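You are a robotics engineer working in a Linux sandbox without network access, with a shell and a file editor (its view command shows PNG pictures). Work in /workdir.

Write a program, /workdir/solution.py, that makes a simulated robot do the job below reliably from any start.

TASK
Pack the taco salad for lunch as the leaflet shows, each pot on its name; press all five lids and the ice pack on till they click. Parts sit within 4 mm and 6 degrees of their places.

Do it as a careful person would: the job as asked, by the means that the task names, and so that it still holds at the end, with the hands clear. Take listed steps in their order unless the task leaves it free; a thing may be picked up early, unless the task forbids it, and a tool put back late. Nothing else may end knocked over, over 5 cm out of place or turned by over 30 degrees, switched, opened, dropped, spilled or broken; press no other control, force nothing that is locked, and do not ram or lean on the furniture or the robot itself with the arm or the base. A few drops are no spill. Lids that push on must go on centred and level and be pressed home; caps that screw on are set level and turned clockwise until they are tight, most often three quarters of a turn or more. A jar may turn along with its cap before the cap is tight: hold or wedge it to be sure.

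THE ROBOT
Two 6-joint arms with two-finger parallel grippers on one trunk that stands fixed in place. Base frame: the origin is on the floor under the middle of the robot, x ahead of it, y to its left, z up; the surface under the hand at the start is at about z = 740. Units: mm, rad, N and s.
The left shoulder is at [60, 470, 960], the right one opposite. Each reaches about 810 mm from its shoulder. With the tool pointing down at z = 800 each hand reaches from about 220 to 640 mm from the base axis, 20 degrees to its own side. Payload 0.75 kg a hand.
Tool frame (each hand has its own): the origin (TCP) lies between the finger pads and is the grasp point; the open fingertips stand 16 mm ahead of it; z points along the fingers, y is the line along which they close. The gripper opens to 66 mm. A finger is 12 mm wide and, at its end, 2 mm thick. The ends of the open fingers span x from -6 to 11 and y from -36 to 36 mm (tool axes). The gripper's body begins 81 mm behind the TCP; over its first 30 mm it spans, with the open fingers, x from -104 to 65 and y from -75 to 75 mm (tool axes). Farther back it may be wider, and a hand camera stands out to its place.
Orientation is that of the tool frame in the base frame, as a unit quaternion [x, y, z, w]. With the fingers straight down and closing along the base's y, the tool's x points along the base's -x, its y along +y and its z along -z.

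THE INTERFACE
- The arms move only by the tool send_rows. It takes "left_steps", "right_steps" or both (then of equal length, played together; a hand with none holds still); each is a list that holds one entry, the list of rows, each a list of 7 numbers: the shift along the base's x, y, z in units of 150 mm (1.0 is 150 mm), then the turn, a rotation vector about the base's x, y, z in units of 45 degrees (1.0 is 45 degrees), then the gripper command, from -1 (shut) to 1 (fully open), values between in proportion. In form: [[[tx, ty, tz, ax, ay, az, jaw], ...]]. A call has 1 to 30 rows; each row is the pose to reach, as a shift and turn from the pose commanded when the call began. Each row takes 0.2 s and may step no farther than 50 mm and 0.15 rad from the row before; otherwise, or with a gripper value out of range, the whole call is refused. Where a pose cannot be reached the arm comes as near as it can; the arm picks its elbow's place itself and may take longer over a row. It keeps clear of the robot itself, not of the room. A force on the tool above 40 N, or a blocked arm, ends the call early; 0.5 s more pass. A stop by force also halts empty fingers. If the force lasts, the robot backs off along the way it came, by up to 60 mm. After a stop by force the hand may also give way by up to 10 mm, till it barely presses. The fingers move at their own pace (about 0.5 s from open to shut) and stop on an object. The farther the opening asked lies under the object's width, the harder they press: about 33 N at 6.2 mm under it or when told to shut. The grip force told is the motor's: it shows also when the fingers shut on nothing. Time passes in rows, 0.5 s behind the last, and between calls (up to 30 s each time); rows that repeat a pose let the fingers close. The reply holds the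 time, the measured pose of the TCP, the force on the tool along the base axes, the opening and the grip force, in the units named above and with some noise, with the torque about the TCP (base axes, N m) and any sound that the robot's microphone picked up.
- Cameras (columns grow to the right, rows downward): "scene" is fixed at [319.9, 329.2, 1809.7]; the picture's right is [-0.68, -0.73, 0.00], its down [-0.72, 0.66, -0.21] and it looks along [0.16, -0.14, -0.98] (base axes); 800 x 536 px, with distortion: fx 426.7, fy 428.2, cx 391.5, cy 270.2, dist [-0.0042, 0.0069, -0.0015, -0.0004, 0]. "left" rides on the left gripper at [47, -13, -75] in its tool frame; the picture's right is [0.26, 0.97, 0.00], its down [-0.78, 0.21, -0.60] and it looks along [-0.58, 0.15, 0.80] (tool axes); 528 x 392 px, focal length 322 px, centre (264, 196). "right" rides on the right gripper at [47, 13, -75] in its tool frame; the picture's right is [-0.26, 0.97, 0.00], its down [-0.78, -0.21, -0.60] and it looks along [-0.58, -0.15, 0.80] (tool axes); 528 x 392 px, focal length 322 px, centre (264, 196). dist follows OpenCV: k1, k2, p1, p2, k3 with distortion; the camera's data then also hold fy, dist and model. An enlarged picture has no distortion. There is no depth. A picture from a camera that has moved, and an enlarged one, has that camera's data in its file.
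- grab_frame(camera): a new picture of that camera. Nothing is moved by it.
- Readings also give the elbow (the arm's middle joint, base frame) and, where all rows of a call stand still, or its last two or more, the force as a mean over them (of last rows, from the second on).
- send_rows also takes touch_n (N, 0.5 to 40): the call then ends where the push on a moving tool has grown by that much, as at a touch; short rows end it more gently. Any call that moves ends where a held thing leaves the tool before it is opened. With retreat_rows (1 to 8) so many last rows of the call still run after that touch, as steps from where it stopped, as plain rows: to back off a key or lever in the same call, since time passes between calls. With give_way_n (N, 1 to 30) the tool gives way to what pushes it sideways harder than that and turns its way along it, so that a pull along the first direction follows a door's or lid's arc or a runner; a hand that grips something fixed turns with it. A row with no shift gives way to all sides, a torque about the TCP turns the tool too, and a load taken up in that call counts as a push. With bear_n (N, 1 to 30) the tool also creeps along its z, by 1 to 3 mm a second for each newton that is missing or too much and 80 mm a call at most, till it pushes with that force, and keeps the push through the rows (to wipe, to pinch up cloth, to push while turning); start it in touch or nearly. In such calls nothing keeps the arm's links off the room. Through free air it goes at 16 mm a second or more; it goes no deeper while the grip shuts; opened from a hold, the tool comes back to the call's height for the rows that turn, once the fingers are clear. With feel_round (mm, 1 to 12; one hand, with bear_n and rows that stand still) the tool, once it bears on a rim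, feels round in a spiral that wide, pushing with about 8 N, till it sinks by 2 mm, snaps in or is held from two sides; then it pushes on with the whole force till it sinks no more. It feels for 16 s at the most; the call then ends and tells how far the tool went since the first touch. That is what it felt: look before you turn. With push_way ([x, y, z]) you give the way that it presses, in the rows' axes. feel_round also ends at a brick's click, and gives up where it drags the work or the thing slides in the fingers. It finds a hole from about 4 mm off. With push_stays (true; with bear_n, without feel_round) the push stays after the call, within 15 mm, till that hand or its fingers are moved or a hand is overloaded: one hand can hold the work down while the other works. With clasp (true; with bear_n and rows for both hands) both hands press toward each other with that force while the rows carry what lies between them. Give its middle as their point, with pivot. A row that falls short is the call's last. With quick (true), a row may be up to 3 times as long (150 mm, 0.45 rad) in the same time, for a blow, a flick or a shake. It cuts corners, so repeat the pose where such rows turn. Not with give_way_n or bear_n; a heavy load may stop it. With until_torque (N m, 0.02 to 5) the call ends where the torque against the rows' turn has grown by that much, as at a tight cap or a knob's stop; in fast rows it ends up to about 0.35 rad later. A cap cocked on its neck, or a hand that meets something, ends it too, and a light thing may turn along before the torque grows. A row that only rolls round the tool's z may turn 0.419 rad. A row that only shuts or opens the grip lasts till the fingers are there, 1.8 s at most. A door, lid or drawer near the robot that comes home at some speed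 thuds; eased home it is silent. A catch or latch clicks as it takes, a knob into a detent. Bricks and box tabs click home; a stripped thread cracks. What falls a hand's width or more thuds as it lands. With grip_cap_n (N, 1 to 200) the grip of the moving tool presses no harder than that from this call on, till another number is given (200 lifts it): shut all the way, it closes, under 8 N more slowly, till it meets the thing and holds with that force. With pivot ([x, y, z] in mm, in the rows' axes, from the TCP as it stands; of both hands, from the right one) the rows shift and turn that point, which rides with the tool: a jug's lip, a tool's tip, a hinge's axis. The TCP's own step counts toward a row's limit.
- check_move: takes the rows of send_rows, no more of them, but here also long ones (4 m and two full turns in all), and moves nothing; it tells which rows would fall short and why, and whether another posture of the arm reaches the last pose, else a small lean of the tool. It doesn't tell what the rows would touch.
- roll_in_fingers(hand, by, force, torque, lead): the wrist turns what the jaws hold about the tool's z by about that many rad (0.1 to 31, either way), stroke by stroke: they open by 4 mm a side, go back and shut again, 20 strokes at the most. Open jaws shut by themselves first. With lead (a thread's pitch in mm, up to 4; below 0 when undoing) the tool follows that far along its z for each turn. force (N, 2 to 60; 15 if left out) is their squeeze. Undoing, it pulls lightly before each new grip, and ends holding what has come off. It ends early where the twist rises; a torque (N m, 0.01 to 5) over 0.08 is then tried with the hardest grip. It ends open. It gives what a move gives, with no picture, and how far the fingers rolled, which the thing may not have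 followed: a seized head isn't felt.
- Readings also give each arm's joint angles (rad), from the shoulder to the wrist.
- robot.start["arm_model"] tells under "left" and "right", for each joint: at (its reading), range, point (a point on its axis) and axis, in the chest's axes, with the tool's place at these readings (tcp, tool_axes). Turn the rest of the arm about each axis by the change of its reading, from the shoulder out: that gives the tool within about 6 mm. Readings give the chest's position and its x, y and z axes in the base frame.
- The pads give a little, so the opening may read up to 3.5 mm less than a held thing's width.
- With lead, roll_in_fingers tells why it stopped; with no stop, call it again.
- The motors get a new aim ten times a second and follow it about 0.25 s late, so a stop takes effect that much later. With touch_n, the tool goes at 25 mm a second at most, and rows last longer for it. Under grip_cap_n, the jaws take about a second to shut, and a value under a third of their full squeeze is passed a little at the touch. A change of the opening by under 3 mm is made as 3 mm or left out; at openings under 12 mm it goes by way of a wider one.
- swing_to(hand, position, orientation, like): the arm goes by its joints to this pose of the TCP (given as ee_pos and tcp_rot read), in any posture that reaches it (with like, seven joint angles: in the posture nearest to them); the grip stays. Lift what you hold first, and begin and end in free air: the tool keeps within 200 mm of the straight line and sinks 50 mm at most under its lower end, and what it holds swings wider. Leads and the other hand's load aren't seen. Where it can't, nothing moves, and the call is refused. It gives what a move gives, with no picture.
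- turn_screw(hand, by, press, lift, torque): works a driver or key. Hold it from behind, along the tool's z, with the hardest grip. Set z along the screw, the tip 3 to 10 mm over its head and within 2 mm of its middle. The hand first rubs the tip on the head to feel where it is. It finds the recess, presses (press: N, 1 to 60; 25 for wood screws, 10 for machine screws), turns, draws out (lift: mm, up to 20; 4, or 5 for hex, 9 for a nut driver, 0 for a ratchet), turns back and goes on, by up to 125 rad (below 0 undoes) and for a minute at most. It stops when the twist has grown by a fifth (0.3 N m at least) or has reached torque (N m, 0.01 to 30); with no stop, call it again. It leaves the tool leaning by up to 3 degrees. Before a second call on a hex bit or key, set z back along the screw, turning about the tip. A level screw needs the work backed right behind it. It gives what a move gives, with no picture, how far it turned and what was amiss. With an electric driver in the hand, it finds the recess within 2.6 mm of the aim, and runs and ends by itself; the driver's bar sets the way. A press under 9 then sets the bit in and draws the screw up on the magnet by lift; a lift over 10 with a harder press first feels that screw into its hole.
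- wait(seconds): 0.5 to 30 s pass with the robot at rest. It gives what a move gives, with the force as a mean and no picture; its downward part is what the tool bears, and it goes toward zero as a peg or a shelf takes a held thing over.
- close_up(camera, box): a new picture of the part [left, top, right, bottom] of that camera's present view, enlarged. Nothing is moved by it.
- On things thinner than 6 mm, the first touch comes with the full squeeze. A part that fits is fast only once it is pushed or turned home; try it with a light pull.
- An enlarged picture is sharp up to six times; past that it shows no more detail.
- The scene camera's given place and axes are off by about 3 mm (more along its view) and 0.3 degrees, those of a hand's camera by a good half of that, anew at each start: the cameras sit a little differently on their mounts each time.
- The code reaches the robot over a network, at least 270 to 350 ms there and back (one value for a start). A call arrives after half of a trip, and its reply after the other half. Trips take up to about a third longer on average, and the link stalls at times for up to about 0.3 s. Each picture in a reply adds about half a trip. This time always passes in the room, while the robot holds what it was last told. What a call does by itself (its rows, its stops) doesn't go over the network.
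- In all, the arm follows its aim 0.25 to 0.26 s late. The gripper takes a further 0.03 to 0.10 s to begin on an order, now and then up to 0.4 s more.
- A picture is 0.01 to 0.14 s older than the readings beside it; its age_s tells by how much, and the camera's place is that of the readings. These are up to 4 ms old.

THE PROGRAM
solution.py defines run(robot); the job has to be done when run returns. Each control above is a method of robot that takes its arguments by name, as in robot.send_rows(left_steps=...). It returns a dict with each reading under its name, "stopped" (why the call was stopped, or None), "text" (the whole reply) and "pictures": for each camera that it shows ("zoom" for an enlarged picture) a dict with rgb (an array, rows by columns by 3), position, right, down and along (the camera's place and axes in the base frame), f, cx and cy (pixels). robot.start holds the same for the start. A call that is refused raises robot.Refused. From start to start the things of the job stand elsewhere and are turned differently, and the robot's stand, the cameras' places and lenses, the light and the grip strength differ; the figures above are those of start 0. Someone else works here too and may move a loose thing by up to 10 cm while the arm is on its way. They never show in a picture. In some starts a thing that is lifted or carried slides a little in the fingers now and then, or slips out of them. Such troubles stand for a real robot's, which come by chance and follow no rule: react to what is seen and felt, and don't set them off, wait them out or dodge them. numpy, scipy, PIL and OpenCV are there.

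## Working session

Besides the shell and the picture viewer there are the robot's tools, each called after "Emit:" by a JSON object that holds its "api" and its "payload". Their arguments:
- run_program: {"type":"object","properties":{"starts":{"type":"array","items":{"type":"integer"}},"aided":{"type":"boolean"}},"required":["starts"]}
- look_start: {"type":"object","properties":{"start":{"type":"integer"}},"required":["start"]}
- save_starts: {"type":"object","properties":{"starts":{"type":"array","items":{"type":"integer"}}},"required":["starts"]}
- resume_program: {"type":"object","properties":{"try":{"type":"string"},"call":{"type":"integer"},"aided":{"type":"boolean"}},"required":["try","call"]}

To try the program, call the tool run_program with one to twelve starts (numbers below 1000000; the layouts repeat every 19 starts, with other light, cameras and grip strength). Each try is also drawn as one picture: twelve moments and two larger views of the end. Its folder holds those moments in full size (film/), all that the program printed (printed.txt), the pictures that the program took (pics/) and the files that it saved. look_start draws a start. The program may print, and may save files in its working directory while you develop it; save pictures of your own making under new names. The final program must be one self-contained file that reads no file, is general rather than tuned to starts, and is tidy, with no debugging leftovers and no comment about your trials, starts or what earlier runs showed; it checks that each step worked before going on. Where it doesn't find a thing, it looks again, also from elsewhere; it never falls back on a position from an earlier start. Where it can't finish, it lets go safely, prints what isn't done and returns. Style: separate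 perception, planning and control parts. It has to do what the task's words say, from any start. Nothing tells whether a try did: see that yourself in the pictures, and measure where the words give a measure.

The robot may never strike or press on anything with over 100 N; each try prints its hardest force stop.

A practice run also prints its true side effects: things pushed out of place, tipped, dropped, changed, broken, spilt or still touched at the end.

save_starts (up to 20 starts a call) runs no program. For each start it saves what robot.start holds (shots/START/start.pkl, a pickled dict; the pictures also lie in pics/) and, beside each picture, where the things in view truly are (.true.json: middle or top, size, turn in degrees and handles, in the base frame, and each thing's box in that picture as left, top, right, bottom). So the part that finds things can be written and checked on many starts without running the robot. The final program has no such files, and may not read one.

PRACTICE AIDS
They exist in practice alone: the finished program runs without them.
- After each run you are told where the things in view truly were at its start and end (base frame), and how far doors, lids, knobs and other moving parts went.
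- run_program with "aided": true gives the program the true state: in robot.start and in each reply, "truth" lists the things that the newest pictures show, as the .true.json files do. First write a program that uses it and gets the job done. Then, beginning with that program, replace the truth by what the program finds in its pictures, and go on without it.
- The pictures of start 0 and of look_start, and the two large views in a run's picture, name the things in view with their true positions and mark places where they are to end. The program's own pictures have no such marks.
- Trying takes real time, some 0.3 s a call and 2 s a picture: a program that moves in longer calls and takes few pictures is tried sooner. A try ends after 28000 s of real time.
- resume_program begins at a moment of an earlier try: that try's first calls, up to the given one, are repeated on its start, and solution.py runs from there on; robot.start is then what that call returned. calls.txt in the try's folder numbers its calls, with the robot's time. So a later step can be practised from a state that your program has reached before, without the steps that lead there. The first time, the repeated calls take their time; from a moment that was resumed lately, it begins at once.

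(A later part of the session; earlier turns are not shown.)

```bash
cd /workdir && cat off.py v.py tmp/scans.py tmp/p1.py tmp/a.py; ls runs shots/0
```

```text
"offline use of core.py on logged pictures"
import pickle,glob,re,json,time,sys
from core import *
from sheet import sheet
np.set_printoptions(suppress=True,linewidth=200,precision=2,sign=' ')
class Fake:
    def __init__(s,start): s.start=start
def rundir(run): return (glob.glob(f'/workdir/runs/{run}') or glob.glob(f'/workdir/runs/{run[:3]}_start{run[4:]}') or glob.glob(f'/workdir/runs/{run}*'))[0]
def loadrun(run):
    d=pickle.load(open(rundir(run)+'/log.pkl','rb')); rb=Fake(d['start'])
    return d,{h:Arm(rb,h) for h in('left','right')}
def shots(d,pat):
    return [(e['tag'],k,p,e['state']) for e in d['log'] for k,p in e['r'].get('pictures',{}).items() if re.fullmatch(pat,e['tag'])]
def handpic(arm,shot,state):
    arm.take(state); pic=Picture(shot,arm.pose@arm.mount)
    pic.blocked=pic.mask_of([carry(arm.pose,h) for h in finger_hulls(arm.opening)],1.0); return pic
def truths(layout): return json.load(open(f'/workdir/shots/{layout}/pics/000_scene.true.json'))['things']
def tpose(t): return flat_pose([*t['centre'][:2],t['foot_top_z'][0]],t['yaw']*DEG)
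def truth(layout,name): return [tpose(t) for t in truths(layout) if t['name']==name]
def draw(pic,items,k=1.5,mask=True):
    im=cv2.resize(pic.rgb,None,fx=k,fy=k,interpolation=cv2.INTER_CUBIC)
    if mask:
        cs,_=cv2.findContours(cv2.resize(pic.blocked,None,fx=k,fy=k,interpolation=cv2.INTER_NEAREST),cv2.RETR_LIST,cv2.CHAIN_APPROX_NONE); cv2.drawContours(im,cs,-1,(0,255,0),1)
    for shape,pose in items:
        for e in shape.edges(carry(inverse(pose),pic.pose[:3,3])):
            for u in pic.project(carry(pose,e.points)):
                u=((u+.5)*k-.5).round().astype(int)
                if 0<=u[0]<im.shape[1]-1 and 0<=u[1]<im.shape[0]-1: im[u[1]:u[1]+2,u[0]:u[0]+2]=(255,0,255)
    return im
def fmt(step): return np.r_[step[:3],step[3:]/DEG]
from scipy.optimize import least_squares
def tune(shape,names,views,rounds=3,common=None):
    """views: [pic,pose,spread,hulls]; names: attr or attr[i]. common: spread of a step shared by all views"""
    def get(n): return eval('s.'+n,dict(s=shape))
    def put(n,v):
        if '[' in n: a,i=n[:-1].split('['); t=list(getattr(shape,a)); t[int(i)]=v; setattr(shape,a,tuple(t))
        else: setattr(shape,n,v)
    for rd in range(rounds):
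        H=np.eye(len(names))*.3; g=np.zeros(len(names)); rs=[]
        for pic,T,S,hulls in views:
            f=fit_pose(pic,shape,T,S,hulls)
            if f.support<.5 or f.sought<25: continue
            mask=pic.mask_of(hulls,1.5); offs=np.arange(-3,3.1,.25); resp,sl=edge_responses(pic,shape,f.pose,mask,offs)
            k=resp.argmax(1); r=offs[k]; w=(resp.max(1)>.7)/(1+(r/1.)**2)**2; rs.append(abs(r[w>0]))
            eye=carry(inverse(f.pose),pic.pose[:3,3]); pts=lambda:np.vstack([e.points for e in shape.edges(eye)])
            P0=pts(); W=carry(f.pose,P0); seen=pic.shows(pic.project(W),mask)&((W-pic.pose[:3,3])@pic.pose[:3,2]>20); J=[]
            for n in names:
                v=get(n); put(n,v+1e-5); P1=pts(); put(n,v)
                J.append((((P1-P0)/1e-5@f.pose[:3,:3].T)[seen]*sl[:,:3]).sum(1) if P1.shape==P0.shape else 0*r)
            J=np.array(J).T; K=np.linalg.inv(S); A=sl.T@(sl*w[:,None])+K; B=J.T@(sl*w[:,None]); gp=sl.T@(w*r)+K@step_between(f.pose,T)
            H+=J.T@(J*w[:,None])-B@np.linalg.solve(A,B.T); g+=J.T@(w*r)-B@np.linalg.solve(A,gp)
        dx=np.linalg.solve(H,g)
        for n,e in zip(names,dx): put(n,get(n)+e)
        print({n:round(float(get(n)),2) for n in names},len(rs),'mean px',np.concatenate(rs).mean().round(3))
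    print('sd',np.sqrt(np.diag(np.linalg.inv(H))))
"view logged hand pictures with fit overlays: ./r v.py RUN n1 n2 ... [cols=3] [k=1]"
from off import *
import core
def unplain(p):
    if p[0]=='Group': return Group([(unplain(s),q) for s,q in p[1]],[(unplain(s),q) for s,q in p[2]])
    s=object.__new__(getattr(core,p[0])); s.__dict__.update(p[1]); return s
def loadlog(run): return pickle.load(open(rundir(run)+'/log.pkl','rb'))
def getpic(d,n):
    e=d['pics'][n]; p=Picture(dict(rgb=cv2.imdecode(e['jpg'],1),f=e['f'],cx=e['c'][0]+.5,cy=e['c'][1]+.5),e['pose']); p.blocked=cv2.imdecode(e['blocked'],0); return p
def fits(d,n): return [dict(name=f[1],shape=unplain(pickle.loads(f[2])),guess=f[3],spread=f[4],hulls=f[5],pose=f[6],found=f[7],sought=f[8]) for f in d['fits'] if f[0]==n]
def loadscan(path):
    e=pickle.load(open(path,'rb')); p=Picture(dict(rgb=cv2.imdecode(e['png'],1),f=e['f'],cx=e['c'][0]+.5,cy=e['c'][1]+.5),e['pose']); p.blocked=cv2.imdecode(e['blocked'],0); return p
if __name__=='__main__':
    o=dict(a.split('=') for a in sys.argv[2:] if '=' in a); d=loadlog(sys.argv[1]); ims=[]
    for n in [int(a) for a in sys.argv[2:] if '=' not in a]:
        p=getpic(d,n); F=fits(d,n); last={f['name']:f for f in sorted(F,key=lambda f:f['found']/max(f['sought'],1))}
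        ims.append((str(n),draw(p,[] if o.get('raw') else [(f['shape'],f[o.get('w','pose')]) for f in last.values()],float(o.get('k',1)),mask=not o.get('raw'))))
    sheet(ims,int(o.get('cols',3)))
from v import *
import os
def load_tiles(d):
    e=pickle.load(open(d+'/scan.pkl','rb'))
    for s in e['shots']: s['rgb']=cv2.imdecode(s['rgb'],1)
    T=e['truth']; return e['shots'],T['things'] if isinstance(T,dict) else T,e['start']
def scans():
    for d in sorted(glob.glob('/workdir/runs/*/scan.pkl'),key=lambda d:int(re.search(r'start(\d+)',d).group(1))):
        s=int(re.search(r'start(\d+)',d).group(1)); shots,T,start=load_tiles(os.path.dirname(d))
        yield s,view_from_above([Picture(x) for x in shots],WORK_AREA,TABLE,.8),T,start
if __name__=='__main__':
    ims=[]
    for s,v,T,_ in scans(): ims.append((str(s),cv2.resize(v.rgb,None,fx=.38,fy=.38,interpolation=cv2.INTER_AREA))); print(s,v.pose[:3,3])
    sheet(ims,3)
from off import *
import core
for lay in range(int(sys.argv[1]),19,2):
    st=pickle.load(open(f'shots/{lay}/start.pkl','rb')); job=Job(Fake(st)); T=truths(lay)
    tp = lambda t: flat_pose([*t['centre'][:2], t['centre'][2] - t['size'][2] / 2], t['yaw'] * DEG); get = lambda n: [tp(t) for t in T if t['name'] == n]
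    try:
        for p, n in ((job.tub, 'salad tub'), (job.holder, 'pot holder'), (job.fork, 'travel fork'), (job.tub_lid, 'tub lid'), (job.ice, 'ice pack')): p.pose = get(n)[0]
    except IndexError: continue
    for k, p in job.pots.items(): p.pose = get(k.replace('beans', 'bean') + ' pot')[0]
    for p, q in zip(job.lids, sorted(get('pot lid'), key=lambda q: -q[1, 3])): p.pose = q
    for p, q in zip(job.boards, sorted(get('prep board'), key=lambda q: q[1, 3])): p.pose = q
    job.bounds=known_table(job.parts); tub,holder=job.tub,job.holder; t0=time.time()
    pl=plan_tub_place(job.arms,tub,job.others(tub),job.bounds); out=f'{lay:2d} {tub.pose[:2,3]}->'
    if pl is not None:
        c=CarryPlanner(tub.shape,job.others(tub)).plan(job.arms[:1],tub.pose,pl); out+=f'{pl[:2,3].round()} {yaw_of(tub.pose)/DEG:.0f}>{yaw_of(pl)/DEG:.0f} c{c.cost if c else -1:.1f} t{c.turn if c else 0:.0f}|'; tub.pose=pl
    seats=[Seat(holder, tub, (0, 0, Tub.ledge), 0, tub)]+[Seat(pot, holder, (*well, Holder.label_z),0, holder) for pot, well in zip(job.pots.values(), Holder.wells)]+[Seat(lid, pot, (0, 0, Pot.height - 9), 9, holder) for pot, lid in zip(job.pots.values(), job.lids) if lid.local is not None]+[Seat(job.fork, holder, (0, 0, 30), 16, holder),Seat(job.tub_lid, tub, (0, 0, Tub.height - 9), 9, tub),Seat(job.ice, job.tub_lid, (0, 0, TubLid.height), 10,tub)]
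    for s in seats:
        out+=' '+s.part.name[:2]+':'
        try:
          for k in range(3):
            plan,stop=job.choose(s); out+=f'{plan.arm.side[0].upper()}{np.arccos(-plan.grip.hand[2,2])/DEG:.0f}{"p" if plan.grip.handle.width<7 else ""}({plan.cost:.0f})'
            s.part.pose=(s.pose if stop is None else stop)@flat_pose([0,0,0],plan.turn)
            if stop is None: break
        except Trouble: out+='FAIL'; s.part.pose=s.pose
        s.part.rest_on(s.base)
    print(out,round(time.time()-t0),flush=True)
import sys; sys.path.insert(0,'tmp')
from scans import *
H={'pot lid':(12,18),'ice pack':(22,15),'travel fork':(10,3),'tub lid':(11,60),'pot holder':(2,70),'salad tub':(25,55),'tomato pot':(30,13),'cheese pot':(30,13),'bean pot':(30,13),'mince pot':(30,13),'prep board':(7,75)}
R={}
def feat(c):
    l=np.log(c+12.); return np.stack([l.mean(-1),l[...,0]-l[...,1],l[...,1]-l[...,2]],-1)
for s,v,T,start in scans():
    if s==0: print(start['arm_model']['right']['range'],start['arm_model']['right']['point'])
    if s in(13,32): continue
    F=feat(cv2.GaussianBlur(v.rgb,(0,0),1).astype(np.float32)); ref=np.median(F[v.blocked==0],0); R.setdefault('table',[]).append(np.r_[ref,F[300:700,100:1300].reshape(-1,3).std(0)*0])
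    for t in T:
        if t['name'] not in H or (s==21 and t['centre'][1]>150): continue
        z,r=H[t['name']]; P=tpose(t); g=np.array([[x,y,z] for x in np.linspace(-r,r,21) for y in np.linspace(-r,r,21) if x*x+y*y<=r*r])
        sh={'pot lid':PotLid(),'travel fork':Fork()}.get(t['name'],Pot() if t['name'].endswith(' pot') else None)
        if sh: P=fit_pose(v,sh,P,doubt_about(sh,5,.5,.1)).pose
        c=sample(F,v.project(carry(P,g))[None])[0]-ref; n=t['name']+(str(int(t['size'][0])) if 'board' in t['name'] else '')
        R.setdefault(n,[]).append(np.r_[np.median(c,0),np.median(abs(c-np.median(c,0)),0)*1.5])
for n,a in R.items(): a=np.array(a); print(f'{n:14}',a[:,:3].mean(0),'min',a[:,:3].min(0),'max',a[:,:3].max(0),'within',a[:,3:].mean(0))
runs:
001_start0
003_start0
004_start16
005_start16
006_start16
007_start10
007_start5
008_start10
009_start16
010_start16
011_start16
012_start16
013_start16
014_start16
015_start0
015_start1
015_start13
015_start14
015_start15
015_start18
015_start21
015_start25
015_start3
015_start32
015_start4
015_start7

shots/0:
pics
start.pkl
```

```bash
cd /workdir && ./r tmp/scans.py && cat shots/0/pics/000_scene.true.json | head -c 2500; cat sheet.py
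```

```text
0 [  319.9   329.2  1809.7]
1 [  351.3   331.9  1813.8]
3 [ 206.1  -78.9 2190.9]
4 [  202.5   242.3  1826. ]
7 [  142.2   187.8  1805.3]
13 [   89.6 -1006.5  1679.7]
14 [  142.2   242.   1858.6]
15 [ 260.4  -33.8 1811.3]
18 [  270.8   369.4  1772.6]
21 [-293.4  963.4 2230.1]
25 [  240.9   227.5  1812.4]
32 [ 111.7 -767.2 1393.4]
{"time_s": 0.0, "things": [{"name": "salad tub", "centre": [625.0, 158.0, 785.0], "size": [200.0, 160.0, 90.0], "yaw": -9.0, "tilt": 0, "foot_top_z": [740.0, 830.0], "box": [310, 172, 406, 277]}, {"name": "pot holder", "centre": [652.0, 387.0, 759.0], "size": [191.0, 151.0, 38.0], "yaw": -95.0, "tilt": 0, "foot_top_z": [740.0, 778.0], "box": [240, 238, 332, 326]}, {"name": "mince pot", "centre": [426.0, 345.0, 768.0], "size": [46.0, 46.0, 42.0], "yaw": -172.0, "tilt": 0, "foot_top_z": [747.0, 789.0], "box": [346, 325, 366, 346]}, {"name": "bean pot", "centre": [396.0, 440.0, 768.0], "size": [46.0, 46.0, 42.0], "yaw": -86.0, "tilt": 0, "foot_top_z": [747.0, 789.0], "box": [324, 362, 345, 383]}, {"name": "tomato pot", "centre": [476.0, 446.0, 768.0], "size": [46.0, 46.0, 42.0], "yaw": -86.0, "tilt": 0, "foot_top_z": [747.0, 789.0], "box": [300, 339, 322, 359]}, {"name": "cheese pot", "centre": [496.0, 349.0, 768.0], "size": [46.0, 46.0, 42.0], "yaw": 138.0, "tilt": 0, "foot_top_z": [747.0, 789.0], "box": [325, 305, 346, 326]}, {"name": "travel fork", "centre": [435.0, 29.0, 751.0], "size": [136.0, 22.0, 11.0], "yaw": 97.0, "tilt": 5, "foot_top_z": [740.0, 763.0], "box": [427, 229, 464, 271]}, {"name": "pot lid", "centre": [508.0, -22.0, 753.0], "size": [54.0, 54.0, 12.0], "yaw": -90.0, "tilt": 0, "foot_top_z": [747.0, 759.0], "box": [431, 206, 452, 227]}, {"name": "pot lid", "centre": [380.0, -92.0, 753.0], "size": [54.0, 54.0, 12.0],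 "yaw": 144.0, "tilt": 0, "foot_top_z": [747.0, 759.0], "box": [484, 224, 505, 244]}, {"name": "pot lid", "centre": [508.0, -166.0, 753.0], "size": [54.0, 54.0, 12.0], "yaw": -90.0, "tilt": 0, "foot_top_z": [747.0, 759.0], "box": [470, 172, 491, 192]}, {"name": "pot lid", "centre": [508.0, -238.0, 753.0], "size": [54.0, 54.0, 12.0], "yaw": -90.0, "tilt": 0, "foot_top_z": [747.0, 759.0], "box": [489, 155, 504, 175]}, {"name": "tub lid", "centre": [663.0, -68.0, 751.0], "size": [208.0, 168.0, 23.0], "yaw": -83.0, "tilt": 0, "foot_top_z": [740.0, 763.0], "box": [367, 122, 460, 212]}, {"name": "ice pack", "centre": [395.0, -249.0, 758.0], "size": [110.0, 46.0, 23.0], "yaw": -25.0, "tilt": 0, "foot_top_z": [747.0, 770.0], "box": [519, 178, 542, 212]}, {"name": "prep board", "centre": [463.0, -130.0, 743.0], "size": [290.0, 170.0, 7.0], "yaw": -90.0, "tilt": 0, "foot_top_z": [740.0, 747.0], "box": [422, 149, 525, 260]}, {"name": "prep board", "centre": [440.0, 393.0, 743.0], "size": [220.0, 160.0, 7.0], "yaw": -86.0, "tilt": 0, "foot_import sys,pickle,cv2,numpy as np,glob,re
def lastrun(): return sorted(glob.glob('/workdir/runs/*'))[-1]
def pics(run):
    d=pickle.load(open(run+'/log.pkl','rb'))
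    return [(e['tag'],k,p,e) for e in d['log'] for k,p in e['r'].get('pictures',{}).items()]
def sheet(ims,cols=3,out='/workdir/tmp/sheet.png',scale=1):
    h=max(i.shape[0] for t,i in ims); w=max(i.shape[1] for t,i in ims)
    rows=-(-len(ims)//cols); S=np.zeros((rows*h,cols*w,3),np.uint8)
    for k,(t,i) in enumerate(ims):
        i=np.ascontiguousarray(i[...,::-1]); cv2.putText(i,t,(5,22),0,.7,(0,255,255),2)
        S[k//cols*h:k//cols*h+i.shape[0],k%cols*w:k%cols*w+i.shape[1]]=i
    if scale!=1: S=cv2.resize(S,None,fx=scale,fy=scale,interpolation=cv2.INTER_AREA)
    cv2.imwrite(out,S)
if __name__=='__main__':
    run=lastrun() if sys.argv[1]=='-' else glob.glob(f'/workdir/runs/{sys.argv[1]}*')[0]
    ims=[(t,p['rgb']) for t,k,p,e in pics(run) if re.fullmatch(sys.argv[2],t)]
    sheet(ims,int(sys.argv[3]) if len(sys.argv)>3 else 3,scale=float(sys.argv[4]) if len(sys.argv)>4 else 1)
```

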